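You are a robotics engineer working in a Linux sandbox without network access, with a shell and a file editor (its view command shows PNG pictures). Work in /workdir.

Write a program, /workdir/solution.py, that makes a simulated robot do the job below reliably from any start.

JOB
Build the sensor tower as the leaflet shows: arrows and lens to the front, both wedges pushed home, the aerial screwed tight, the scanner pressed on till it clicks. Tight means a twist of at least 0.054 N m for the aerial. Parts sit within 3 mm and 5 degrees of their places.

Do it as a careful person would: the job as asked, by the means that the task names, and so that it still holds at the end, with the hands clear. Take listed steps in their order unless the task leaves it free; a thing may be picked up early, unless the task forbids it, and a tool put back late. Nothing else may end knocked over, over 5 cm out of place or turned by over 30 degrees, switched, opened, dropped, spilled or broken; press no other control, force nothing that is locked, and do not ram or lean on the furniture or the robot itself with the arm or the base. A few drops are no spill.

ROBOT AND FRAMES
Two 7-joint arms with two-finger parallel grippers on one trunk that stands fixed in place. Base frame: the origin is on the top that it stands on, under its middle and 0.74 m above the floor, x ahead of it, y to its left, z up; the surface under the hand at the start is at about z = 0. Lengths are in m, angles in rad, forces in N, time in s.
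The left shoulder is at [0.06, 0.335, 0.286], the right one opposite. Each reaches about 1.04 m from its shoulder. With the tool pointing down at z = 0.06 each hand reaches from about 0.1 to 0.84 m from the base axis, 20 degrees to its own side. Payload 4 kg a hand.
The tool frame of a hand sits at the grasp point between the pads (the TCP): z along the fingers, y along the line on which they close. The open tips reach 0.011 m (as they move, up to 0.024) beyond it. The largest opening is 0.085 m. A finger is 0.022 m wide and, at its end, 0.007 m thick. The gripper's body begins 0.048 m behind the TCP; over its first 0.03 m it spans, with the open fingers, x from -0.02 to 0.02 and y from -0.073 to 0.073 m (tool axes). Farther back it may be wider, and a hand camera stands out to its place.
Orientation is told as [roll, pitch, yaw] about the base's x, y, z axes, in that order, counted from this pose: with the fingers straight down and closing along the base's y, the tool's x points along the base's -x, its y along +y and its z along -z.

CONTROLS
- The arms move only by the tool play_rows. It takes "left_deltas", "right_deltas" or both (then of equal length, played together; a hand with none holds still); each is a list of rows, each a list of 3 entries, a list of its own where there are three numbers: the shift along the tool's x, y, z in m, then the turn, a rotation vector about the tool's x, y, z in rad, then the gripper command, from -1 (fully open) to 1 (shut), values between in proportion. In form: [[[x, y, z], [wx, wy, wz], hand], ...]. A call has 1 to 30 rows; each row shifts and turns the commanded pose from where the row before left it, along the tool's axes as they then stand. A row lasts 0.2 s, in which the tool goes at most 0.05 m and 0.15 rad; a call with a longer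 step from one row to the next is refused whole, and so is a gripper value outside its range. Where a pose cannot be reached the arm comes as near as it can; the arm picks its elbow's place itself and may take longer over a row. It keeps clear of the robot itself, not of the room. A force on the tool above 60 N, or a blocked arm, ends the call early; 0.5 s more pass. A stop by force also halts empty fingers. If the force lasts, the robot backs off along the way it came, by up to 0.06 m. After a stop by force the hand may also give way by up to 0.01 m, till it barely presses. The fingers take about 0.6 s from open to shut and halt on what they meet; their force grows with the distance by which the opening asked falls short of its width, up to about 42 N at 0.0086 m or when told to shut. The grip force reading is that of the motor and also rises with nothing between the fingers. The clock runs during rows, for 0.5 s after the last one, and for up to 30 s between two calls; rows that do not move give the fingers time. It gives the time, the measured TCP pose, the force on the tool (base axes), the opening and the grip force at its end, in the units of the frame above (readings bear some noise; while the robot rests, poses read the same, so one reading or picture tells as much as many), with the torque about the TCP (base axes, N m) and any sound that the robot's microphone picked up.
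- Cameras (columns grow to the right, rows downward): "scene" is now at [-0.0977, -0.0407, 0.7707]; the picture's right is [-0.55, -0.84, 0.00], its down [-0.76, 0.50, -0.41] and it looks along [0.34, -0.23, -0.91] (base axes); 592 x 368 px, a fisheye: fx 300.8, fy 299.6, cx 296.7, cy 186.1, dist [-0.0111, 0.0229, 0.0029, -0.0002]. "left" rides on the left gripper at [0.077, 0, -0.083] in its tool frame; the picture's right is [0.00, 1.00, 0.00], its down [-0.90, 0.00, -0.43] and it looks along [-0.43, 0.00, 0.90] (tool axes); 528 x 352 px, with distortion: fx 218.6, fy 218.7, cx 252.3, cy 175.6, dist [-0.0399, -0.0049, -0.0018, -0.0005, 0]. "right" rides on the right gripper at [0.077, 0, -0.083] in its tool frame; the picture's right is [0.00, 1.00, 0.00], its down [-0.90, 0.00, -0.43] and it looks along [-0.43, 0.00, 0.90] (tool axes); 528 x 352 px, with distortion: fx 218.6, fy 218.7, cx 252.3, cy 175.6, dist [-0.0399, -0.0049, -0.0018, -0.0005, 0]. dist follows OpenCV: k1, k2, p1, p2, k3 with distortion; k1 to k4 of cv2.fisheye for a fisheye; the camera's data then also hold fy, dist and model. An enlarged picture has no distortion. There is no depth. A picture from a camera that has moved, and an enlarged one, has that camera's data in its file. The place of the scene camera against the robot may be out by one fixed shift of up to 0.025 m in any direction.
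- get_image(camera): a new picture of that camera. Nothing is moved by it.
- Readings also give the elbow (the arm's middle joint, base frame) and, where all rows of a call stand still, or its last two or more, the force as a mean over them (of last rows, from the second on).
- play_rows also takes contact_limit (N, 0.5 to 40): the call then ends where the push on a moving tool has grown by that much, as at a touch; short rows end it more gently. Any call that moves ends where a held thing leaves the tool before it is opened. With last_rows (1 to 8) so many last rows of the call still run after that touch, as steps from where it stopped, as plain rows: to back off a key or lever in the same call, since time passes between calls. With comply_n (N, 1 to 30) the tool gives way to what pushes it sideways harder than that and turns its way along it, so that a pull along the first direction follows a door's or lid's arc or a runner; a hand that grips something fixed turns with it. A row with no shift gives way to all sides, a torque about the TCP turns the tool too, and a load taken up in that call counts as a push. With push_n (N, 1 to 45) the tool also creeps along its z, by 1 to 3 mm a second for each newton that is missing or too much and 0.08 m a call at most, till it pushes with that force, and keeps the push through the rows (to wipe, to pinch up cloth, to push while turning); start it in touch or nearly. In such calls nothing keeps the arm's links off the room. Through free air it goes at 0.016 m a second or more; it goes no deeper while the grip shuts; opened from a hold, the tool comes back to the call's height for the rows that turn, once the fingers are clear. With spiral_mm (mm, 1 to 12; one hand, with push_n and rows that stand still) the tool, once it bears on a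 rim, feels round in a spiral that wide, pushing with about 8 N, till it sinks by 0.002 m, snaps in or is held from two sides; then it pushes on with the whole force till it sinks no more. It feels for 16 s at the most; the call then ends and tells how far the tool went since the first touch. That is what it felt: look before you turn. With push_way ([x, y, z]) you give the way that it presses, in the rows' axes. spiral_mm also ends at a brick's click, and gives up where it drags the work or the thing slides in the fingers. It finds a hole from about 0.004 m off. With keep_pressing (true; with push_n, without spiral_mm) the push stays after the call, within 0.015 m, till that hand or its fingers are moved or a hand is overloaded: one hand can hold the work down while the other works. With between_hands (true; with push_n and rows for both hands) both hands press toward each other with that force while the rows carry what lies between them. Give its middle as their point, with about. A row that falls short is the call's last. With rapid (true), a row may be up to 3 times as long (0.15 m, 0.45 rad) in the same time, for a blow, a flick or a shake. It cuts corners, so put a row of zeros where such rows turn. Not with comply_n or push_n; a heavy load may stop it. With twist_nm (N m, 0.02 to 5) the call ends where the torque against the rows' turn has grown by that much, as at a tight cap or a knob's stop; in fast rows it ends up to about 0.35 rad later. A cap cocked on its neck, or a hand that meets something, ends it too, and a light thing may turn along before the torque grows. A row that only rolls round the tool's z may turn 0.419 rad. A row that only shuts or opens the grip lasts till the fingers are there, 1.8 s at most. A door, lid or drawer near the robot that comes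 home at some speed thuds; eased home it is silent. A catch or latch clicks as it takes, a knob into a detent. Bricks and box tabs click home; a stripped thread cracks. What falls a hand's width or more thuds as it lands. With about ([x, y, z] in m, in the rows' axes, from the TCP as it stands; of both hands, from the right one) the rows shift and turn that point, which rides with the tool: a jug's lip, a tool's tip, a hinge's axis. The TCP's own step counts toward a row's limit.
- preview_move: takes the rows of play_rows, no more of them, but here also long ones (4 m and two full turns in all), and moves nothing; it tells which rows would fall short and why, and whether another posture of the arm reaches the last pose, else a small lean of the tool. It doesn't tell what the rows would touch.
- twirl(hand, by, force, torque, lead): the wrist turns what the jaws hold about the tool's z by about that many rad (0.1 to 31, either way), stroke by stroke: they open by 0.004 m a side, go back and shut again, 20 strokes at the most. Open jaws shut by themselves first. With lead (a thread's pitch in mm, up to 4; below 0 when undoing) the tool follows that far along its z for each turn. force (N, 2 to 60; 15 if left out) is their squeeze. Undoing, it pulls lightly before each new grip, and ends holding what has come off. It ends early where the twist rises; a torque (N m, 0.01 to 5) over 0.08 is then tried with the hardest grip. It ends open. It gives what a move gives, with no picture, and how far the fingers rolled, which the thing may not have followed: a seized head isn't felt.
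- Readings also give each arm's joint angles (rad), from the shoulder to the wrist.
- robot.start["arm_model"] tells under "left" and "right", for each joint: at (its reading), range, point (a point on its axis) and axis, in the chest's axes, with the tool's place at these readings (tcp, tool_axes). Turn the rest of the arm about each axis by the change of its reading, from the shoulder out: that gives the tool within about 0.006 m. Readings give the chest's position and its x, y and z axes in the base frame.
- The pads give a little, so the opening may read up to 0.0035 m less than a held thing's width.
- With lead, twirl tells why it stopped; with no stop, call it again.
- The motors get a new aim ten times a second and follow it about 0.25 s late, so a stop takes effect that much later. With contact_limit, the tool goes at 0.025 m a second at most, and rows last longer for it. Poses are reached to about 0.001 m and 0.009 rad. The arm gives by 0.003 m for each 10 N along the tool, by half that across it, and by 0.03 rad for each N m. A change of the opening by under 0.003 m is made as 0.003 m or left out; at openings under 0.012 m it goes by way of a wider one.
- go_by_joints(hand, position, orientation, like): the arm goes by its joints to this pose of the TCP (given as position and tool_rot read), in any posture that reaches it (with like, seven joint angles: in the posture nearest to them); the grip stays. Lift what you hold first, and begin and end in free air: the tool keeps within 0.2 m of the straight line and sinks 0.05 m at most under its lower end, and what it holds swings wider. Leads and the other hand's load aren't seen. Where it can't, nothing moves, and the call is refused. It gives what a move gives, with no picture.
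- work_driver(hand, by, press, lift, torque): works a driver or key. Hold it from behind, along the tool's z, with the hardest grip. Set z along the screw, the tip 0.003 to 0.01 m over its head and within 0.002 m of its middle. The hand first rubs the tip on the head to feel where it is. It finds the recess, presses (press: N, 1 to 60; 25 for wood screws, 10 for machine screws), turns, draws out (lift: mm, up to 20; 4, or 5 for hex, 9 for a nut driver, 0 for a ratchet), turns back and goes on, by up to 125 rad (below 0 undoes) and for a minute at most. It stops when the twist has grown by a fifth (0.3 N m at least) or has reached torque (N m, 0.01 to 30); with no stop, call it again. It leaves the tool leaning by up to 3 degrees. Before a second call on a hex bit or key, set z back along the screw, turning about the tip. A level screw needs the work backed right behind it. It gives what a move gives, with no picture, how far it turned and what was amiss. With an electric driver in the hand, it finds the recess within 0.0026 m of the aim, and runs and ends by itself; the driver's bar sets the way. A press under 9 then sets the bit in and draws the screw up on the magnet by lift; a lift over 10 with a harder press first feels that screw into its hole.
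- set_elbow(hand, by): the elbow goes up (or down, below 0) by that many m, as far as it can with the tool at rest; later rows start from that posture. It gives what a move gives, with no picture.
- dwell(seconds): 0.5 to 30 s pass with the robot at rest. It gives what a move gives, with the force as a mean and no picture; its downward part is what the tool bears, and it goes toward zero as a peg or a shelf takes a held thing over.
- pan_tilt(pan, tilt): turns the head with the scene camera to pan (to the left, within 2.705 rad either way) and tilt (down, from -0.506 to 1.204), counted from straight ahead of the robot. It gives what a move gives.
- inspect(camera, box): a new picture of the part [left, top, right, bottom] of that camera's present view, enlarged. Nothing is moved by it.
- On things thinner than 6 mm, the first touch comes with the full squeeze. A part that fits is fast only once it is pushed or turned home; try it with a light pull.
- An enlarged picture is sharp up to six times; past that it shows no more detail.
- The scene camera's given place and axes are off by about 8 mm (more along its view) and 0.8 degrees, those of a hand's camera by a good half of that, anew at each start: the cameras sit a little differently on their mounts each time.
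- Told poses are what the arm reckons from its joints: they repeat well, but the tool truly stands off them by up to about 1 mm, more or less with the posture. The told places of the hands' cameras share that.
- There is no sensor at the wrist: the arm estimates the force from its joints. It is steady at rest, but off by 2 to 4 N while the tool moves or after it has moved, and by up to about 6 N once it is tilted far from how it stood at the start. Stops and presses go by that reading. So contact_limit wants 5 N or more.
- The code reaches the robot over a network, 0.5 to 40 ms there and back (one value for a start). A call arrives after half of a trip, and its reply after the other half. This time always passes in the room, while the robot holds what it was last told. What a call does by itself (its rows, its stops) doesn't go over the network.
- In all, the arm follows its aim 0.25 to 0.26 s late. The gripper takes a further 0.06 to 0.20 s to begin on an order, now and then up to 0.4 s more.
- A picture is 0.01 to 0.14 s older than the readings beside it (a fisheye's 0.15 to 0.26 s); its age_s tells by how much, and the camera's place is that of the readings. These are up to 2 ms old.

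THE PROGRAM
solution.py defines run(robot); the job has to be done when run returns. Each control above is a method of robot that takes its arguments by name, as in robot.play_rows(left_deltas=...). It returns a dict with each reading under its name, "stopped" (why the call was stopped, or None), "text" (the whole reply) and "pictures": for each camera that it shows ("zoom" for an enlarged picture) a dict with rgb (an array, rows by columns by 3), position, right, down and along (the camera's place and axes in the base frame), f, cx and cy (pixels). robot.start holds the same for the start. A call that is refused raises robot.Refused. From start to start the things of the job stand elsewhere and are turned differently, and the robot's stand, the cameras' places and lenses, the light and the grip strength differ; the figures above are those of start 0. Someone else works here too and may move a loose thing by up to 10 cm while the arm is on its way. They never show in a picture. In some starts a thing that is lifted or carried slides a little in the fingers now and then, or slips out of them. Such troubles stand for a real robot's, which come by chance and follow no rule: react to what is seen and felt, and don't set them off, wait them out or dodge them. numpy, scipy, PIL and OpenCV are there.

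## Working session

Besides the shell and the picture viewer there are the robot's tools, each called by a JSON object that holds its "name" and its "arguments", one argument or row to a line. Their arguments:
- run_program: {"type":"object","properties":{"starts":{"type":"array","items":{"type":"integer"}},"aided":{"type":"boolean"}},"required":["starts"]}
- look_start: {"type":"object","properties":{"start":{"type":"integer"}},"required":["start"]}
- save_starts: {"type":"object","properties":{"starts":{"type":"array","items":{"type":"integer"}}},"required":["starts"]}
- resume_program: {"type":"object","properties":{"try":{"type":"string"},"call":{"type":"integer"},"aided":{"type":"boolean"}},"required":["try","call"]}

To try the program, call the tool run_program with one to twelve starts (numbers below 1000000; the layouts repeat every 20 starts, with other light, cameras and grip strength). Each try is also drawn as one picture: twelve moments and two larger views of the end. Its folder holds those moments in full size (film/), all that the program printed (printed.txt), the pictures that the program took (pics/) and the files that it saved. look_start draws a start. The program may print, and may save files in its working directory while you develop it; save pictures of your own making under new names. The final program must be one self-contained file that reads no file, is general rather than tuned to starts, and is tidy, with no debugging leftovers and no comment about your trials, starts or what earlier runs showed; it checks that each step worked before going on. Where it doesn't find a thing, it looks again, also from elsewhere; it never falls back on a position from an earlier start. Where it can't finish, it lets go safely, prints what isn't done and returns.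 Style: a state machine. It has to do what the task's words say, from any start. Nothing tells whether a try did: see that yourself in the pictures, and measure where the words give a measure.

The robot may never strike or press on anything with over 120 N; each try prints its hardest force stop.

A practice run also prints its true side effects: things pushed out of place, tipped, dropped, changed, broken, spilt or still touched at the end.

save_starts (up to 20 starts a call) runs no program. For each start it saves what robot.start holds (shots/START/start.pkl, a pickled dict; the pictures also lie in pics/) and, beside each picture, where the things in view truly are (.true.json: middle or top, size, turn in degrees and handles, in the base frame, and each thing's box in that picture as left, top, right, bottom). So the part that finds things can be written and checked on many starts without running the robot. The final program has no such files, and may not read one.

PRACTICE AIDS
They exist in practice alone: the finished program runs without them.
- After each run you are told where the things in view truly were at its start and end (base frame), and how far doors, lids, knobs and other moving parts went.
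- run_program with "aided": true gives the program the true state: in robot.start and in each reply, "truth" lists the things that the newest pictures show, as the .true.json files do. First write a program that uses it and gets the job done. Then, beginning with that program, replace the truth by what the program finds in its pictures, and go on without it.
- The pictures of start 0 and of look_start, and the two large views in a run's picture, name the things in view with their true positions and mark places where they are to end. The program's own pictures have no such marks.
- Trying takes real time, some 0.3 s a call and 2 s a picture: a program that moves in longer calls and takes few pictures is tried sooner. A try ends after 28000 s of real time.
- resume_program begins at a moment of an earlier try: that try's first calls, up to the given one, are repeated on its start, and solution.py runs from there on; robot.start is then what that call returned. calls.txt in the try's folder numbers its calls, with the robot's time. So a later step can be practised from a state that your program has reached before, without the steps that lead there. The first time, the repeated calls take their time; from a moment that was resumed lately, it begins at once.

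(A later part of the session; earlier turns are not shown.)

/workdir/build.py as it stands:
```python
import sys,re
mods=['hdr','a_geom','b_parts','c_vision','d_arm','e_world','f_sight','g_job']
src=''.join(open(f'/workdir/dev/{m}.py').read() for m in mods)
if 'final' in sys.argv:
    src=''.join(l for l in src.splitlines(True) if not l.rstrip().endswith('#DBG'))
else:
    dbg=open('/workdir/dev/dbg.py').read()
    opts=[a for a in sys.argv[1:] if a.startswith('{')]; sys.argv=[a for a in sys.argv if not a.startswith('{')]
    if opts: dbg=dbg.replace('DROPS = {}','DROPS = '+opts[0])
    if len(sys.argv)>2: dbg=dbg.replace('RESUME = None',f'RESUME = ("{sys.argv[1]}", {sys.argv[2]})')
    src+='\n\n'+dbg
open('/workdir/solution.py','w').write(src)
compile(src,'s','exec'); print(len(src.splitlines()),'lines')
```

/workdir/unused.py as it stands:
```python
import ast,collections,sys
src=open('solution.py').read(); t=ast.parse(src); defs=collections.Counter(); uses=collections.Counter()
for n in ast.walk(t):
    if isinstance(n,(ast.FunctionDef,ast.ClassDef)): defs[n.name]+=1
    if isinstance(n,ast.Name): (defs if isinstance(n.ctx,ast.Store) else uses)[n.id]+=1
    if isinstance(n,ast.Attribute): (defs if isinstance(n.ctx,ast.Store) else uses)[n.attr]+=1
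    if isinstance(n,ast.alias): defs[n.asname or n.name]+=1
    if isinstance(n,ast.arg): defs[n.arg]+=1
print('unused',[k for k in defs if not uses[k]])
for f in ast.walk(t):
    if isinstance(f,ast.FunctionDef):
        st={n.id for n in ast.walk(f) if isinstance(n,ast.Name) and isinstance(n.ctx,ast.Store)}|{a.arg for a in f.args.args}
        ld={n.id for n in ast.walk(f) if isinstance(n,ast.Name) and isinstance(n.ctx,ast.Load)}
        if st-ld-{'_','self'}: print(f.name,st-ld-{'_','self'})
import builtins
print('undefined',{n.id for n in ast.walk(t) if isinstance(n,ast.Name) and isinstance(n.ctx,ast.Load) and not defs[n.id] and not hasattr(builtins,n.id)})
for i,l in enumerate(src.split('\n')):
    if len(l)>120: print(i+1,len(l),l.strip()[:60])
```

```bash
cd /workdir && python build.py final && python unused.py; awk 'length>120' solution.py; grep -n "DBG\|note(\|trace_\|pickle\|open(" solution.py; cat dev/a_geom.py; sed -n 1,100p dev/b_parts.py
```

```text
2235 lines
unused ['__init__', '_']
undefined {'trouble'}
# ---------------------------------------------------------------- geometry
# A pose is a 4x4 matrix. Shapes are drawn in mm; everything else is in m.

MM = 0.001
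DEG = math.pi / 180
UP = np.array([0.0, 0.0, 1.0])
HERE = np.eye(4)


def pose(at=(0, 0, 0), turn=(0, 0, 0)):
    """A pose from a place and a rotation vector."""
    return frame(at, cv2.Rodrigues(np.array(turn, float))[0])


def frame(at, axes):
    T = np.eye(4)
    T[:3, :3], T[:3, 3] = axes, at
    return T


def shift(x=0.0, y=0.0, z=0.0):
    return frame((x, y, z), np.eye(3))


def turn(x=0.0, y=0.0, z=0.0):
    return pose(turn=(x, y, z))


def flat(x, y, z, yaw):
    return pose((x, y, z), (0, 0, yaw))


def about(point, by):
    """A turn by a rotation vector about a point."""
    return pose(point, by) @ shift(*-point)


def inv(T):
    return frame(-T[:3, :3].T @ T[:3, 3], T[:3, :3].T)


def apply(T, points):
    return np.asarray(points) @ T[:3, :3].T + T[:3, 3]


def rotvec(T):
    return Rotation.from_matrix(T[:3, :3]).as_rotvec()


def offset(A, B):
    """The shift and the turn from pose A to pose B, in A's axes."""
    D = inv(A) @ B
    return np.r_[D[:3, 3], rotvec(D)]


def moved(T, by):
    """The pose that lies at this offset from T."""
    return T @ pose(by[:3], by[3:])


def apart(A, B):
    """The distance and the angle between two poses."""
    by = offset(A, B)
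    return np.linalg.norm(by[:3]), np.linalg.norm(by[3:])


def line(start, goal, step=0.008):
    """Poses from start to goal, at most a step (and three times as many rad) apart."""
    whole = offset(start, goal)
    count = math.ceil(max(np.linalg.norm(whole[:3]), np.linalg.norm(whole[3:]) / 3, 1e-9) / step)
    return [moved(start, whole * k / count) for k in range(count + 1)]


def yaw_of(T):
    return math.atan2(T[1, 0], T[0, 0])


def levelled(T):
    return flat(*T[:2, 3], 0, yaw_of(T))


def lean_of(T):
    return math.acos(np.clip(T[2, 2], -1, 1))


def wrap(angle):
    return (angle + math.pi) % (2 * math.pi) - math.pi


def unit(v):
    return v / (np.linalg.norm(v, axis=-1, keepdims=True) + 1e-12)


def bare(points):
    """Points as balls of no size."""
    return np.c_[points, np.zeros(len(points))]


def rect(x0, x1, y0, y1, radius=0.0):
    if not radius:
        return [(x0, y0), (x1, y0), (x1, y1), (x0, y1)]
    r = radius
    centres = [(x1 - r, y0 + r), (x1 - r, y1 - r), (x0 + r, y1 - r), (x0 + r, y0 + r)]
    return [(x + r * math.cos(a), y + r * math.sin(a)) for k, (x, y) in enumerate(centres)
            for a in np.linspace(k - 1, k, 5) * math.pi / 2]


def disc(radius, x=0.0, y=0.0, sides=32):
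    return [(x + radius * math.sin(a), y + radius * math.cos(a))
            for a in np.arange(sides) * 2 * math.pi / sides]


def mirrored(half):
    """A whole outline from its half at x > 0."""
    return list(half) + [(-x, y) for x, y in reversed(half) if x]


class Prism:
    """An outline with holes, drawn out along the x, y or z axis; with no depth it is a print.
    With a soft top, the edge round that shows only on the silhouette."""

    AXES = {"z": np.eye(3), "y": np.eye(3)[:, [0, 2, 1]], "x": np.eye(3)[:, [1, 2, 0]]}

    def __init__(self, colour, outline, low, high, axis="z", holes=(), bevel=0.0, soft_top=False):
        self.colour, self.axes, self.bevel, self.soft_top = colour, self.AXES[axis], bevel * MM, soft_top
        self.low, self.high, self.solid = low * MM, high * MM, high > low
        self.rings = []
        for k, ring in enumerate([outline, *holes]):
            anticlockwise = cv2.contourArea(np.float32(ring), True) > 0
            self.rings.append(MM * np.array(ring if anticlockwise == (k == 0) else ring[::-1], float))
        self.starts = np.vstack(self.rings)
        self.ends = np.vstack([np.roll(ring, -1, 0) for ring in self.rings])
        self.box = np.c_[[self.starts.min(0), self.starts.max(0)], [self.low, self.high]]

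    def edges(self):
        """Rows of: start, end, the normals of the two faces, bevel, whether it lies in a smooth face."""
        rows = []
        for ring in self.rings:
            run = unit(np.roll(ring, -1, 0) - ring)
            out = np.c_[run[:, 1], -run[:, 0], np.zeros(len(ring))]
            for i, (a, b) in enumerate(zip(ring, np.roll(ring, -1, 0))):
                if not self.solid:
                    rows.append([*a, self.high, *b, self.high, *UP, *unit(UP + 1e-3 * out[i]), 0, 0])
                    continue
                rows.append([*a, self.high, *b, self.high, *UP, *out[i], self.bevel, self.soft_top])
                rows.append([*a, self.low, *b, self.low, *-UP, *out[i], self.bevel, 0])
                convex = run[i - 1, 0] * run[i, 1] > run[i - 1, 1] * run[i, 0]
                smooth = run[i - 1] @ run[i] > 0.85
                rows.append([*a, self.low, *a, self.high, *out[i - 1], *out[i],
                             self.bevel * (convex and not smooth), smooth])
        rows = np.array(rows, float)
        rows[:, :12] = (rows[:, :12].reshape(-1, 3) @ self.axes.T).reshape(-1, 12)
        return rows

    def skin(self, spacing):
        """Evenly spread rows of a point on the faces and its normal."""
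        def spread(a, b):
            n = max(1, round(np.linalg.norm(b - a) / spacing))
            return np.linspace(a, b, 2 * n + 1)[1::2]

        grid = np.array(list(itertools.product(*(spread(*self.box[:, k]) for k in (0, 1)))))
        caps = [(self.high, UP), (self.low, -UP)][:1 + self.solid]
        rows = [[*p, z, *normal] for p in grid[self.covers(grid)] for z, normal in caps]
        if self.solid:
            run = self.ends - self.starts
            passed = np.cumsum(np.linalg.norm(run, axis=1))
            for s in spread(0.0, passed[-1]):
                k = np.searchsorted(passed, s)
                way = unit(run[k])
                rows += [[*self.ends[k] - way * (passed[k] - s), z, way[1], -way[0], 0]
                         for z in spread(self.low, self.high)]
        return (np.reshape(rows, (-1, 3)) @ self.axes.T).reshape(-1, 6)

    def covers(self, flat_points):
        """Which points of the outline's plane lie in the outline."""
        p, a, b = flat_points[:, None], self.starts, self.ends
        spans = (a[:, 1] > p[..., 1]) != (b[:, 1] > p[..., 1])
        x = a[:, 0] + (p[..., 1] - a[:, 1]) * (b[:, 0] - a[:, 0]) / (b[:, 1] - a[:, 1] + 1e-15)
        return (spans & (p[..., 0] < x)).sum(1) % 2 == 1

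    def distance(self, points, radii):
        """How far these balls are from the prism; below 0 where they reach into it."""
        p = points @ self.axes
        beyond = np.maximum(self.box[0] - p, p - self.box[1])
        gap = np.linalg.norm(np.maximum(beyond, 0), axis=1) - radii
        near = np.flatnonzero(gap < 0.03)
        if len(near):
            run, to = self.ends - self.starts, p[near, None, :2] - self.starts
            along = np.clip((to * run).sum(2) / (run * run).sum(1), 0, 1)
            side = np.linalg.norm(to - along[..., None] * run, axis=2).min(1)
            both = np.c_[np.where(self.covers(p[near, :2]), -side, side), beyond[near, 2]]
            gap[near] = np.linalg.norm(np.maximum(both, 0), axis=1) + np.minimum(both.max(1), 0) - radii[near]
        return gap

    def blocks(self, points, eye):
        """Which lines of sight from the points to the eye pass through this prism."""
        def side(origin, way, q):
            return way[..., 0] * (q[..., 1] - origin[..., 1]) - way[..., 1] * (q[..., 0] - origin[..., 0])

        hit = np.zeros(len(points), bool)
        p = points @ self.axes
        sight = eye @ self.axes - p
        t = (self.box[:, None] - p) / np.where(np.abs(sight) < 1e-9, 1e-9, sight)
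        enter, leave = np.maximum(t.min(0).max(1), 0), np.minimum(t.max(0).min(1), 1)
        near = np.flatnonzero(enter <= leave)
        if len(near):
            u, v = ((p[near, :2] + sight[near, :2] * at[near, None])[:, None] for at in (enter, leave))
            a, b = self.starts, self.ends
            crosses = (side(a, b - a, u) * side(a, b - a, v) < 0) & (side(u, v - u, a) * side(u, v - u, b) < 0)
            hit[near] = crosses.any(1) | self.covers((u + v)[:, 0] / 2)
        return hit


class Shape:
    """A thing made of prisms; the first one gives its main colour."""

    def __init__(self, *prisms):
        self.prisms, self.colour = prisms, prisms[0].colour
        rows = np.vstack([prism.edges() for prism in prisms])
        self.a, self.b, self.n1, self.n2 = (rows[:, k:k + 3] for k in (0, 3, 6, 9))
        self.bevel, self.smooth = rows[:, 12], rows[:, 13] > 0
        self.box = np.array([np.minimum(self.a, self.b).min(0), np.maximum(self.a, self.b).max(0)])
        self.middle, self.radius = self.box.mean(0), np.linalg.norm(np.ptp(self.box, axis=0)) / 2
        self.corners = np.array(list(itertools.product(*self.box.T)))

    def skin(self):
        """Points spread over the faces, their normals and their colours."""
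        rows = [prism.skin(min(self.radius / 7, np.ptp(prism.box, axis=0).max() / (5 if prism.solid else 12)))
                for prism in self.prisms]
        colours = np.concatenate([[prism.colour] * len(r) for prism, r in zip(self.prisms, rows)])
        return *np.hsplit(np.vstack(rows), 2), colours

    def cloud(self):
        """Points that cover the faces densely."""
        return np.vstack([prism.skin(2 * MM)[:, :3] for prism in self.prisms])

    def wire(self):
        """Points on the edges, one in each cell of a 6 mm grid."""
        edge, part = self.along_edges(4 * MM)
        points = np.vstack([self.a, self.a[edge] + (self.b - self.a)[edge] * part[:, None]])
        return points[np.unique(np.round(points / (6 * MM)), axis=0, return_index=True)[1]]

    def distance(self, points, radii):
        return np.min([prism.distance(points, radii) for prism in self.prisms if prism.solid], axis=0)

    def blocks(self, points, eye):
        return np.any([prism.blocks(points, eye) for prism in self.prisms], axis=0)

    def along_edges(self, spacing):
        """Evenly spread places on the edges, as edge numbers and fractions."""
        counts = np.maximum(1, np.round(np.linalg.norm(self.b - self.a, axis=1) / spacing)).astype(int)
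        edge = np.repeat(np.arange(len(counts)), counts)
        return edge, (np.arange(len(edge)) - (np.cumsum(counts) - counts)[edge] + 0.5) / counts[edge]

    def outline(self, spacing, eye):
        """Points on the edges that show from the eye, the edges' directions, the ways out of the thing,
        and which points lie on the silhouette."""
        edge, part = self.along_edges(spacing)
        run = self.b[edge] - self.a[edge]
        length = np.linalg.norm(run, axis=1)
        point, run = self.a[edge] + run * part[:, None], unit(run)
        n1, n2, sight = self.n1[edge], self.n2[edge], unit(eye - point)
        face1, face2 = (n1 * sight).sum(1) > 0, (n2 * sight).sum(1) > 0
        rim = face1 != face2
        mid, across = unit(n1 + n2), unit(np.cross(run, sight))
        across *= np.where((across * np.where(rim[:, None], mid, n2 - n1)).sum(1) < 0, -1, 1)[:, None]
        inset = mid / (mid * n1).sum(1, keepdims=True)
        rounded = point + self.bevel[edge, None] * (np.where(rim[:, None], across, mid) - inset)
        sparse = np.diff(np.floor(np.cumsum(np.minimum(length / spacing, 1))), prepend=0) > 0
        shows = np.where(self.smooth[edge], rim, face1 | face2) & sparse
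        shows[shows] = ~self.blocks((point + 0.25 * MM * (mid + sight))[shows], eye)
        return rounded[shows], run[shows], across[shows], rim[shows]


def block(x0, x1, y0, y1, z0, z1, colour="grey"):
    return Prism(colour, rect(x0, x1, y0, y1), z0, z1)


# ---------------------------------------------------------------- the kit
# Each shape has its foot at z = 0 and its front towards -y.

BASE = Shape(
    Prism("blue", rect(-95, 95, -85, 85, 10), 4, 16.6, bevel=0.3,
          holes=[rect(x - 6.9, x + 6.9, y - 12.75, y + 12.75) for x in (-45, 45) for y in (-21.1, 21.1)]),
    Prism("black", rect(-25.6, 25.6, -18.6, 18.6), 16.6, 21.7, holes=[rect(-22.6, 22.6, -15.6, 15.6)]),
    Prism("cream", mirrored([(0, -82), (9, -70), (3.2, -70), (3.2, -60)]), 16.65, 16.65))
GYRO = Shape(
    Prism("red", rect(-22, 22, -15, 15), 0, 22, bevel=1.0),
    Prism("white", mirrored([(0, -11), (9, 2), (3.1, 2), (3.1, 11.3)]), 22.05, 22.05))
WALL = Shape(Prism("blue", mirrored(
    [(9.1, 12), (9.1, 1.5), (10.6, 0), (31.4, 0), (32.9, 1.5), (32.9, 12), (64, 12), (64, 82), (53.1, 82),
     (51.9, 80.8), (51.9, 46.5), (38.1, 46.5), (38.1, 80.8), (36.9, 82), (17.9, 82), (17.9, 114.7),
     (15.9, 116.7)]), -6.3, 6.3, "y", holes=[rect(-7, 7, 93.8, 104.5)], bevel=0.3))
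PANEL_HALF = [(36.9, 0), (38.1, 1.2), (38.1, 35.5), (51.9, 35.5), (51.9, 1.2), (53.1, 0), (64, 0), (64, 69.9)]
REAR = Shape(Prism("blue", mirrored(PANEL_HALF), -6.3, 6.3, "y", holes=[rect(-22, 22, 40, 56.2, 3)], bevel=0.3))
FRONT = Shape(Prism("blue", mirrored(PANEL_HALF + [(14.8, 69.9), (13.6, 68.7), (13.6, 39.7)]), -6.3, 6.3, "y",
                    bevel=0.3))
CAMERA = Shape(
    Prism("grey", mirrored([(19.8, -13), (19.8, -0.7), (13.1, -0.7), (13.1, 13.05), (19.8, 13.05), (19.8, 18)]),
          0, 28.6, bevel=0.8),
    Prism("black", disc(8, 0, 11.5, 24), -18, -13, "y", bevel=0.8))
ROOF = Shape(
    Prism("blue", rect(-80, 80, -62, 62, 8), 0, 12.6, bevel=0.3,
          holes=[rect(x - 6.95, x + 6.95, -18.65, 18.65) for x in (-45, 45)]),
    Prism("black", disc(15.15), 12.6, 24, bevel=1.2),
    Prism("brass", disc(5.85, 56, 46, 6), 12.6, 16),
    Prism("brass", disc(3, 56, 46, 16), 16, 24.6, bevel=1.0))
WEDGE = Shape(Prism("yellow", [(18, 0), (18, 26), (4.1, 26), (4.1, 9.8), (-8.9, 9.8), (-18, 6), (-18, 1.5), (-16, 0)],
                    -6.3, 6.3, "y", bevel=0.8))
AERIAL = Shape(
    *(Prism("black", disc(radius, sides=24), low, high, soft_top=True)
      for radius, low, high in ((5.7, 13, 28), (5.25, 26, 43.5), (3.9, 41, 64), (3.55, 62, 84), (2.1, 82, 85.5))),
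    Prism("brass", disc(6.7, sides=24), 0, 13, bevel=0.5, soft_top=True))
SCANNER = Shape(
    Prism("black", disc(27), 0, 22.2, holes=[disc(15.4)]),
    Prism("black", disc(24.3), 22.2, 46.5, bevel=3.0),
    Prism("orange", disc(24.6), 24.1, 27.2))
HOLDER = Shape(
    block(-90, 90, -100, 100, 0, 12, "wood"),
    *(block(-51, 21, y + side - 4, y + side + 4, 12, 34, "wood") for y in (-75, -25, 25, 75) for side in (-11, 11)))
LEAFLET = Shape(Prism("white", [(-96.5, 0), (96.5, 0), (96.5, 3), (45, 265), (42, 265)], -210, 210, "x"))
TABLE = Shape(Prism("table", rect(-400, 400, -600, 600), 0, 0))
MARKS = {BASE: Shape(BASE.prisms[2]), GYRO: Shape(GYRO.prisms[1]), CAMERA: Shape(CAMERA.prisms[1]),
         ROOF: Shape(*ROOF.prisms[2:])}  # what tells a thing's way round


# The gripper, in the tool frame. The balls (x, y, z, radius) go round its body, its cameras and the wrist.
FULL_GAP = 0.085
PALM = Shape(block(-21, 21, -32, 32, -78, -56))
DOWN = frame((0, 0, 0), np.diag([-1.0, 1.0, -1.0]))
HAND_BALLS = MM * np.array(
    [(0, y, -68, 21) for y in (-20, 0, 20)] + [(0, 0, z, 41) for z in (-112, -135)]
    + [(0, 0, z, 46) for z in range(-160, -300, -27)] + [(82, y, -98, 23) for y in (-8, 8)]
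    + [(50, 0, -105, 20), (-42, 0, -100, 23)] + [(62, y, -154, 24) for y in (-28, 0, 28)], float)


def protrusion(gap):
    """How far the fingertips reach beyond the TCP at this opening."""
    return math.sqrt(0.05715 ** 2 - (gap / 2 - 0.0055) ** 2) - 0.0325


@functools.lru_cache(None)
def fingers(gap_mm):
    """Both fingers at this opening."""
    y, tip, shut = gap_mm / 2, protrusion(gap_mm * MM) / MM, 1 - gap_mm * MM / FULL_GAP
    knuckle = [(y + 2, tip - 37.5), (y + 14, tip - 37.5), (y + 31, tip - 47), (69 - 8 * shut, 26 * shut - 86),
               (64 - 6 * shut, 22 * shut - 94), (8, -90), (8, -72)]
    outlines = [(rect(y, y + 7, tip - 37.5, tip), 11), (rect(y + 7, y + 13, tip - 37.5, tip - 6.5), 7.5),
                (knuckle, 18), (knuckle, 6)]
    return Shape(*(Prism("black", [(side * a, b) for a, b in outline], -half, half, "x")
                   for outline, half in outlines for side in (-1, 1)))


class Grip:
    """A way to hold a part: the middle of the pads' touch, the width between them, how far the fingertips
    go beyond that middle (all in mm), and the tool's axes."""

    def __init__(self, at, width, depth, axes, cost):
        self.touch, self.width, self.cost = np.array(at) * MM, width * MM, cost
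        self.T = shift(*self.touch) @ axes @ shift(z=depth * MM - protrusion(self.width))


def from_above(at, width, depth, yaws=(0, 180), leans=(0, 12, -12, 24, -24, 36, -36), cost=0.0):
    return [Grip(at, width, depth, turn(z=yaw * DEG) @ turn(y=lean * DEG) @ DOWN, cost)
            for yaw in yaws for lean in leans]


def resting(shape, up):
    """The pose of a shape that lies on z = 0 with its middle over the origin and this side of it up."""
    R = frame((0, 0, 0), Rotation.align_vectors([UP], [up])[0].as_matrix())
    return shift(*-apply(R, shape.middle)[:2], -apply(R, shape.a)[:, 2].min()) @ R


def steep(tool):
    """Whether a hand at this pose leans too far to work over the table."""
    return tool[2, 2] > -math.cos(62 * DEG)
```

```bash
cd /workdir && cat dev/c_vision.py
```

```text
# ---------------------------------------------------------------- vision
# "Items" are lists of (shape, pose). "Hiders" are items that may stand in the way of the view.

# Ranges of log(red/green), log(green/blue) and log(brightness), counted from those of the table top.
COLOURS = {
    "blue": ((-9, 0.1), (-9, -0.36), (-9, 9)),
    "red": ((0.14, 9), (-0.45, 0.08), (-9, 9)),
    "yellow": ((-0.2, 0.36), (0.4, 9), (-9, 9)),
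    "cream": ((-0.15, 0.3), (-0.05, 9), (-0.9, 9)),
    "brass": ((0.05, 0.7), (0.22, 9), (-9, 9)),
    "orange": ((0.2, 9), (0.0, 9), (-9, 9)),
    "wood": ((0.09, 0.5), (0.08, 0.55), (-9, 9)),
    "black": ((-0.25, 0.2), (-0.42, 0.2), (-9, -0.65)),
    "white": ((-0.15, 0.12), (-0.3, 0.1), (-0.5, 9)),
    "grey": ((-0.12, 0.06), (-0.25, -0.035), (-0.7, 9)),
}
Fit = collections.namedtuple("Fit", "T weight support")


def placed(items, T):
    return [(shape, T @ P) for shape, P in items]


def hidden(points, eye, hiders):
    """Which points a hider keeps from the eye."""
    hit = np.zeros(len(points), bool)
    sight = points - eye
    for shape, T in hiders:
        to = apply(T, shape.middle) - eye
        along = np.clip(sight @ to / (sight * sight).sum(1), 0, 1)
        near = ~hit & (np.linalg.norm(sight * along[:, None] - to, axis=1) < shape.radius)
        if near.any():
            back = inv(T)
            hit[near] = shape.blocks(apply(back, points[near]), apply(back, eye))
    return hit


class View:
    """An undistorted picture, the pose of its camera, and the robot's parts that may be in it."""

    def __init__(self, picture, mount=HERE):
        self.rgb = np.float32(picture["rgb"])
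        axes = np.array([picture["right"], picture["down"], picture["along"]], float).T
        self.told = frame(picture["position"], Rotation.from_matrix(axes).as_matrix())
        self.f, self.centre = picture["f"], np.array([picture["cx"], picture["cy"]])
        self.size = np.array(self.rgb.shape[1::-1])
        self.T = self.told @ mount
        self.eye = self.T[:3, 3]
        self.maps, self.robot = {}, []

    def local(self, points):
        return (points - self.eye) @ self.T[:3, :3]

    def project(self, points):
        local = self.local(points)
        return self.centre + self.f * local[..., :2] / np.maximum(local[..., 2:], 1e-3)

    def shows(self, points):
        uv = self.project(points)
        return np.all((uv > 3) & (uv < self.size - 4), axis=-1)

    def cast(self, uv, height):
        """The points at this height that these pixels show."""
        rays = np.c_[(uv - self.centre) / self.f, np.ones(len(uv))] @ self.T[:3, :3].T
        return self.eye + rays * (height - self.eye[2]) / np.minimum(rays[:, 2:], -1e-3)

    def scale(self, point):
        """The size of a pixel at this point."""
        return np.linalg.norm(point - self.eye) / self.f

    def tones(self):
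        """Two hues and the brightness, counted from those of the table top nearby."""
        log = np.log(cv2.GaussianBlur(self.rgb, (0, 0), 1.0) + 4)
        tones = np.dstack([log[..., 0] - log[..., 1], log[..., 1] - log[..., 2], log.mean(2)])
        usual = np.float32([0.08, 0.15, 4.9])
        pale = tones[np.all(np.abs(tones - usual) < (0.2, 0.2, 0.7), axis=2)]
        pale = np.vstack([pale, np.tile(usual, (500, 1))])
        tones -= np.median(pale[pale[:, 2] >= np.median(pale[:, 2])], axis=0)
        small = tones[::8, ::8]
        bare = np.float32(np.all(np.abs(small) < (0.08, 0.07, 0.9), axis=2))
        total = cv2.GaussianBlur(np.dstack([small * bare[..., None], bare]), (0, 0), 7)
        return tones - cv2.resize(total[..., :3] / (total[..., 3:] + 0.02), tuple(self.size))

    def colour(self, name):
        """A map from -1 to 1 of where this colour is."""
        if name not in self.maps:
            low, high = np.float32(COLOURS[name]).T
            soft = np.float32([0.04, 0.02 if name == "grey" else 0.05, 0.15])
            self.maps[name] = np.clip((np.minimum(self.tones - low, high - self.tones) / soft).min(2), -1, 1)
        return self.maps[name]

    def covered(self, items, colours=COLOURS):
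        """A mask of the pixels taken up by the robot and by what has these colours in the items."""
        mask = np.zeros(self.rgb.shape[:2], np.uint8)
        prisms = [(prism, T) for shape, T in items for prism in shape.prisms if prism.colour in colours]
        for prism, T in prisms + [(prism, T) for shape, T in self.robot for prism in shape.prisms]:
            ends = [np.c_[prism.rings[0], np.full(len(prism.rings[0]), z)] for z in (prism.low, prism.high)]
            points = apply(T, np.vstack(ends) @ prism.axes.T)
            if self.local(points)[:, 2].min() > 0.005:
                cv2.fillConvexPoly(mask, cv2.convexHull(np.int32(self.project(points))), 1)
        return cv2.dilate(mask, np.ones((5, 5), np.uint8)) > 0

    def news(self, colour, known):
        """A map from -1 to 1 of how much each pixel speaks for a thing of this colour besides the known ones."""
        seen = self.colour(colour)
        seen = np.where(self.covered(known), np.maximum(seen, -0.5), seen)
        return np.float32(np.where(self.covered(known, (colour, "grey", "white")), np.minimum(seen, 0.1), seen))

    def edges(self, items, hiders=(), spacing=6):
        """Points on the edges that show, the ways out of the things there, and which are on a silhouette."""
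        found, hiders = [], [*hiders, *self.robot]
        for k, (shape, T) in enumerate(items):
            eye = apply(inv(T), self.eye)
            point, run, out, rim = shape.outline(spacing * self.scale(apply(T, shape.middle)), eye)
            point, run, out = apply(T, point), run @ T[:3, :3].T, out @ T[:3, :3].T
            sight = unit(self.eye - point)
            good = self.shows(point) & (np.abs((run * sight).sum(1)) < 0.96)
            good[good] = ~hidden((point + MM * sight)[good], self.eye, [*items[:k], *items[k + 1:], *hiders])
            found.append((point[good], run[good], out[good], rim[good]))
        return [np.concatenate(column) for column in zip(*found)]

    def steps(self, uv, normal, reach):
        """The places and weights of the four clearest steps of colour across each of these pixels."""
        across = np.arange(-reach - 3, reach + 4, 1.0)
        profile = 0
        for aside in (-3, -1.5, 0, 1.5, 3):
            at = np.float32((uv + aside * normal[:, ::-1] * (1, -1))[:, None] + across[:, None] * normal[:, None])
            profile += cv2.remap(self.rgb, at[..., 0], at[..., 1], cv2.INTER_LINEAR, None, cv2.BORDER_REPLICATE) / 5
        slope = ndimage.gaussian_filter1d(profile, 1.0, axis=1, order=1)
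        level = ndimage.gaussian_filter1d(profile, 2.0, axis=1)
        hue = np.cross(slope, unit(level + 10))
        size = np.sqrt((slope ** 2).sum(2) + 3 * (hue ** 2).sum(2))
        a, b, c = size[:, 2:-4], size[:, 3:-3], size[:, 4:-2]
        contrast = b / (level[:, 3:-3].mean(2) + 30)
        weight = np.where((b > a) & (b >= c), contrast ** 2 / (contrast ** 2 + 0.04 ** 2), 0)
        at = across[3:-3] + np.clip(0.5 * (a - c) / (a - 2 * b + c - 1e-9), -0.5, 0.5)
        best = np.argsort(-weight, axis=1)[:, :4]
        return np.take_along_axis(at, best, 1), np.take_along_axis(weight, best, 1)

    def pulls(self, items, T, span, hiders):
        """For each point on the edges of the items in the frame T: how it moves across its edge as the frame
        moves, the steps of colour near it, and whether it is on a silhouette."""
        point, run, _, rim = self.edges(placed(items, T), hiders)
        if len(point) < 4:
            return np.zeros((0, 6)), np.zeros((0, 4)), np.zeros((0, 4)), np.zeros(0)
        uv, local = self.project(point), self.local(point)
        normal = unit(self.project(point + 1e-4 * run) - uv)[:, ::-1] * (1, -1)
        pull = np.c_[normal, -(normal * local[:, :2]).sum(1) / local[:, 2]] * self.f / local[:, 2:]
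        pull = pull @ self.T[:3, :3].T @ T[:3, :3]
        return np.c_[pull, np.cross(apply(inv(T), point), pull)], *self.steps(uv, normal, span), rim

    def probes(self, items, hiders=()):
        """Groups of (colour, points, weight): the faces that show, and a band round the first item."""
        points, colours, hiders = [], [], [*hiders, *self.robot]
        for k, (shape, T) in enumerate(items):
            point, normal, colour = shape.skin
            eye = apply(inv(T), self.eye)
            good = (normal * unit(eye - point)).sum(1) > 0.25
            good &= (colour != "grey") | (normal @ T[2, :3] > 0.7)
            point, colour = (point + 0.02 * MM * normal)[good], colour[good]
            good = ~shape.blocks(point, eye)
            good &= ~hidden(apply(T, point), self.eye, [*items[:k], *items[k + 1:], *hiders])
            points.append(apply(T, point[good]))
            colours.append(colour[good])
        points, colours = np.vstack(points), np.concatenate(colours)
        shape, T = items[0]
        groups = [(name, points[colours == name], 1.0 if name == shape.colour else 0.25)
                  for name in np.unique(colours) if np.sum(colours == name) >= 3]
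        eye = apply(inv(T), self.eye)
        point, _, out, rim = shape.outline(shape.radius / 6, eye)
        band = (point + out * (2 * MM + shape.radius / 25))[rim]
        beyond = band + unit(band - eye) * 2 * shape.radius
        band = apply(T, band[~shape.blocks(beyond, eye)])
        return groups + [(shape.colour, band[~hidden(band, self.eye, [*items[1:], *hiders])], -0.7)]

    def rate(self, groups, shifts, mask=None):
        """How well the colours suit the probes, from -1 to 1, at each of these shifts."""
        total = np.zeros(len(shifts))
        for name, points, weight in groups:
            points = points[::1 + len(points) // 120]
            if len(points):
                uv = np.float32(self.project(points + shifts[:, None]))
                found = self.colour(name) if mask is None else np.where(mask, np.float32(0), self.colour(name))
                total += weight * cv2.remap(found, uv[..., 0], uv[..., 1], cv2.INTER_LINEAR).mean(1)
        return total / sum(abs(weight) for _, _, weight in groups)

    def likeness(self, items, hiders=(), band=True):
        """How well the picture's colours suit the items where they stand, from -1 to 1."""
        groups = [(name, points[self.shows(points)], weight) for name, points, weight in self.probes(items, hiders)]
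        groups = [group for group in groups if len(group[1]) >= 3 and (band or group[2] > 0)]
        return self.rate(groups, np.zeros((1, 3)))[0] if any(group[2] > 0 for group in groups) else 0.0

    def guesses(self, items, yaws, allowed, mask):
        """The best scores and poses of the items, standing on the table where that is allowed, by colour alone."""
        shape = items[0][0]
        marked = np.uint8((self.colour(shape.colour) > 0) & ~mask)
        marked = cv2.morphologyEx(marked, cv2.MORPH_OPEN, np.ones((3, 3), np.uint8))
        pitch = min(max(2.5 * MM, shape.radius / 12), 8 * MM)
        spots = self.cast(np.argwhere(marked)[:, ::-1], shape.middle[2])[:, :2]
        spots = np.unique(np.round(spots[allowed(spots)] / pitch), axis=0)
        rated = []
        for group in patches(spots, int(shape.radius / 2 / pitch), (0.25 * shape.radius / pitch) ** 2):
            shifts = np.c_[(group - group.mean(0)) * pitch, np.zeros(len(group))]
            for yaw in yaws:
                T = flat(*group.mean(0) * pitch, 0, yaw * DEG) @ shift(*-shape.middle[:2])
                score = self.rate(self.probes(placed(items, T)), shifts, mask)
                rated.append((score.max(), shift(*shifts[score.argmax()]) @ T))
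        return distinct(rated, 4, 0.1, shape.radius / 2, 25 * DEG)


def distinct(rated, count, least, distance, angle):
    """The best of these pairs of a score and a pose, each this far from the others."""
    chosen = []
    for score, T in sorted(rated, key=lambda pair: -pair[0]):
        if len(chosen) < count and score > least:
            if all(np.any(np.array(apart(T, B)) > (distance, angle)) for _, B in chosen):
                chosen.append((score, T))
    return chosen


def fit(views, items, start, slack, reach, hiders=()):
    """Moves the items' common frame from `start` till their edges lie on those of the pictures.
    `slack` is how far it may be off in each of its six ways; `reach` how far off an edge is looked for."""
    T, slack = start, np.array(slack)
    pixels = max(4.0, reach / views[0].scale(apply(start @ items[0][1], items[0][0].middle)))
    for span in np.geomspace(pixels, 3, 2 + int(math.log2(pixels / 3))).round():
        J, at, strength, rim = map(np.concatenate, zip(*(view.pulls(items, T, span, hiders) for view in views)))
        if len(J) < 8:
            return Fit(start, np.zeros((6, 6)), 0.0)
        prior, step = np.diag(slack ** -2.0), np.zeros(6)
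        for spread in np.geomspace(span / 2, max(0.7, span / 6), 10):
            share = strength * np.exp(-0.5 * ((at - (J @ step)[:, None]) / spread) ** 2)
            total = share.sum(1)
            trust = 0.3 * total / (total + 0.3) * strength.max(1) / spread ** 2
            weight = J.T @ (J * trust[:, None])
            wish = J.T @ (trust * (share * at).sum(1) / (total + 1e-9))
            step = np.linalg.solve(weight + prior, wish - prior @ offset(start, T))
        T = moved(T, step)
    support = np.average(np.minimum(total / 0.4, 1), weights=(0.3 + rim) * np.linalg.norm(J * slack, axis=1))
    return Fit(T, weight, support)


def strongest(fits):
    return max(fits, key=lambda each: each.support)


def patches(cells, margin, least):
    """Splits grid cells into connected patches, each grown by a margin; small ones are left out."""
    if not len(cells):
        return []
    corner = cells.min(0) - margin - 1
    cells = np.int32(cells - corner)
    grid = np.zeros(cells.max(0) + margin + 2, bool)
    grid[tuple(cells.T)] = True
    labels, count = ndimage.label(ndimage.binary_dilation(grid, iterations=margin))
    sizes = ndimage.sum_labels(grid, labels, range(1, count + 1))
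    found = [np.argwhere(labels == k + 1) + corner for k in np.argsort(-sizes)[:8] if sizes[k] >= least]
    return [patch[::1 + len(patch) // 4000] for patch in found]


class Heap:
    """Tries a shape in all ways on top of the known things, to explain what else the pictures show."""

    PITCH, CELLS = 0.003, 600  # the grid of the known things' heights, centred on the robot
    FACES = [turn(x=angle * DEG) for angle in (0, 90, 180, 270)] + [turn(y=angle * DEG) for angle in (90, 270)]

    def __init__(self, views, shape, known):
        self.views, self.shape, self.chance = views, shape, np.random.default_rng(0)
        self.heights = np.zeros((self.CELLS, self.CELLS))
        points = np.vstack([apply(T, (FOOT if each is COLUMN else each).cloud) for each, T in known])
        np.maximum.at(self.heights, self.cells(points), points[:, 2])
        self.heights = ndimage.minimum_filter(self.heights, 3)
        skins = [(prism.colour, prism.skin(shape.radius / 6)) for prism in shape.prisms if prism.solid]
        self.skins = {colour: np.vstack([skin for name, skin in skins if name == colour]) - np.r_[shape.middle, 0, 0, 0]
                      for colour, _ in skins}
        self.feet = np.vstack([shape.wire - shape.middle, *(skin[:, :3] for skin in self.skins.values())])
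        self.maps = [{colour: view.news(colour, known) for colour in self.skins} for view in views]

    def cells(self, points):
        cells = np.clip(np.int32(points[..., :2] / self.PITCH + self.CELLS / 2), 0, self.CELLS - 1)
        return cells[..., 0], cells[..., 1]

    def lay(self, R, spots):
        """Lowers the shape, in each of these turns, over each of these spots; gives its middles and the scores."""
        middles = np.c_[spots, np.zeros(len(spots))]
        feet = self.feet @ R.transpose(0, 2, 1) + middles[:, None]
        middles[:, 2] = (self.heights[self.cells(feet)] - feet[..., 2]).max(1)
        score = np.zeros(len(R))
        for colour, skin in self.skins.items():
            points, normals = skin[:, :3] @ R.transpose(0, 2, 1) + middles[:, None], skin[:, 3:] @ R.transpose(0, 2, 1)
            telling = (normals[..., 2] > 0.5) | (colour != "grey")
            for view, maps in zip(self.views, self.maps):
                uv = np.float32(view.project(points))
                facing = np.maximum((normals @ unit(view.eye - middles)[..., None])[..., 0], 0) * telling
                score += (facing * cv2.remap(maps[colour], uv[..., 0], uv[..., 1], cv2.INTER_LINEAR)).sum(1)
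        return middles, 4 * score / len(self.views) / sum(map(len, self.skins.values()))

    def guesses(self, centre, reach):
        """The best scores and poses about this far from the centre, refined by trial from many first turns."""
        found, size = [], self.shape.radius
        for face, yaw in itertools.product(self.FACES, range(0, 360, 30)):
            R, spot, score = (turn(z=yaw * DEG) @ face)[:3, :3], np.array(centre[:2]), -np.inf
            steps = [(0.05, reach / 2, min(1000, 100 + int(20 * (reach / size) ** 2)))]
            steps += [(0.3 * part, 0.25 * size * part, 40) for part in np.geomspace(1, 0.06, 14)]
            for angle, distance, count in steps:
                turns = Rotation.from_rotvec(self.chance.normal(0, angle, (count, 3)) * self.chance.random((count, 1)))
                turns = turns.as_matrix() @ R
                middles, scores = self.lay(turns, spot + self.chance.normal(0, distance, (count, 2)))
                k = scores.argmax()
                if scores[k] > score:
                    R, spot, score, middle = turns[k], middles[k, :2], scores[k], middles[k]
            found.append((score, frame(middle, R) @ shift(*-self.shape.middle)))
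        trace_heap(found)  #DBG
        return distinct(found, len(found), 0.03, size / 8, 10 * DEG)
```

```bash
cd /workdir && cp solution.py bak/solution_050.py && cp -r dev bak/dev_0030 && md5sum solution.py
```

```text
af24cd28b23b8cfa41746b1bdc3ac7fb  solution.py
```

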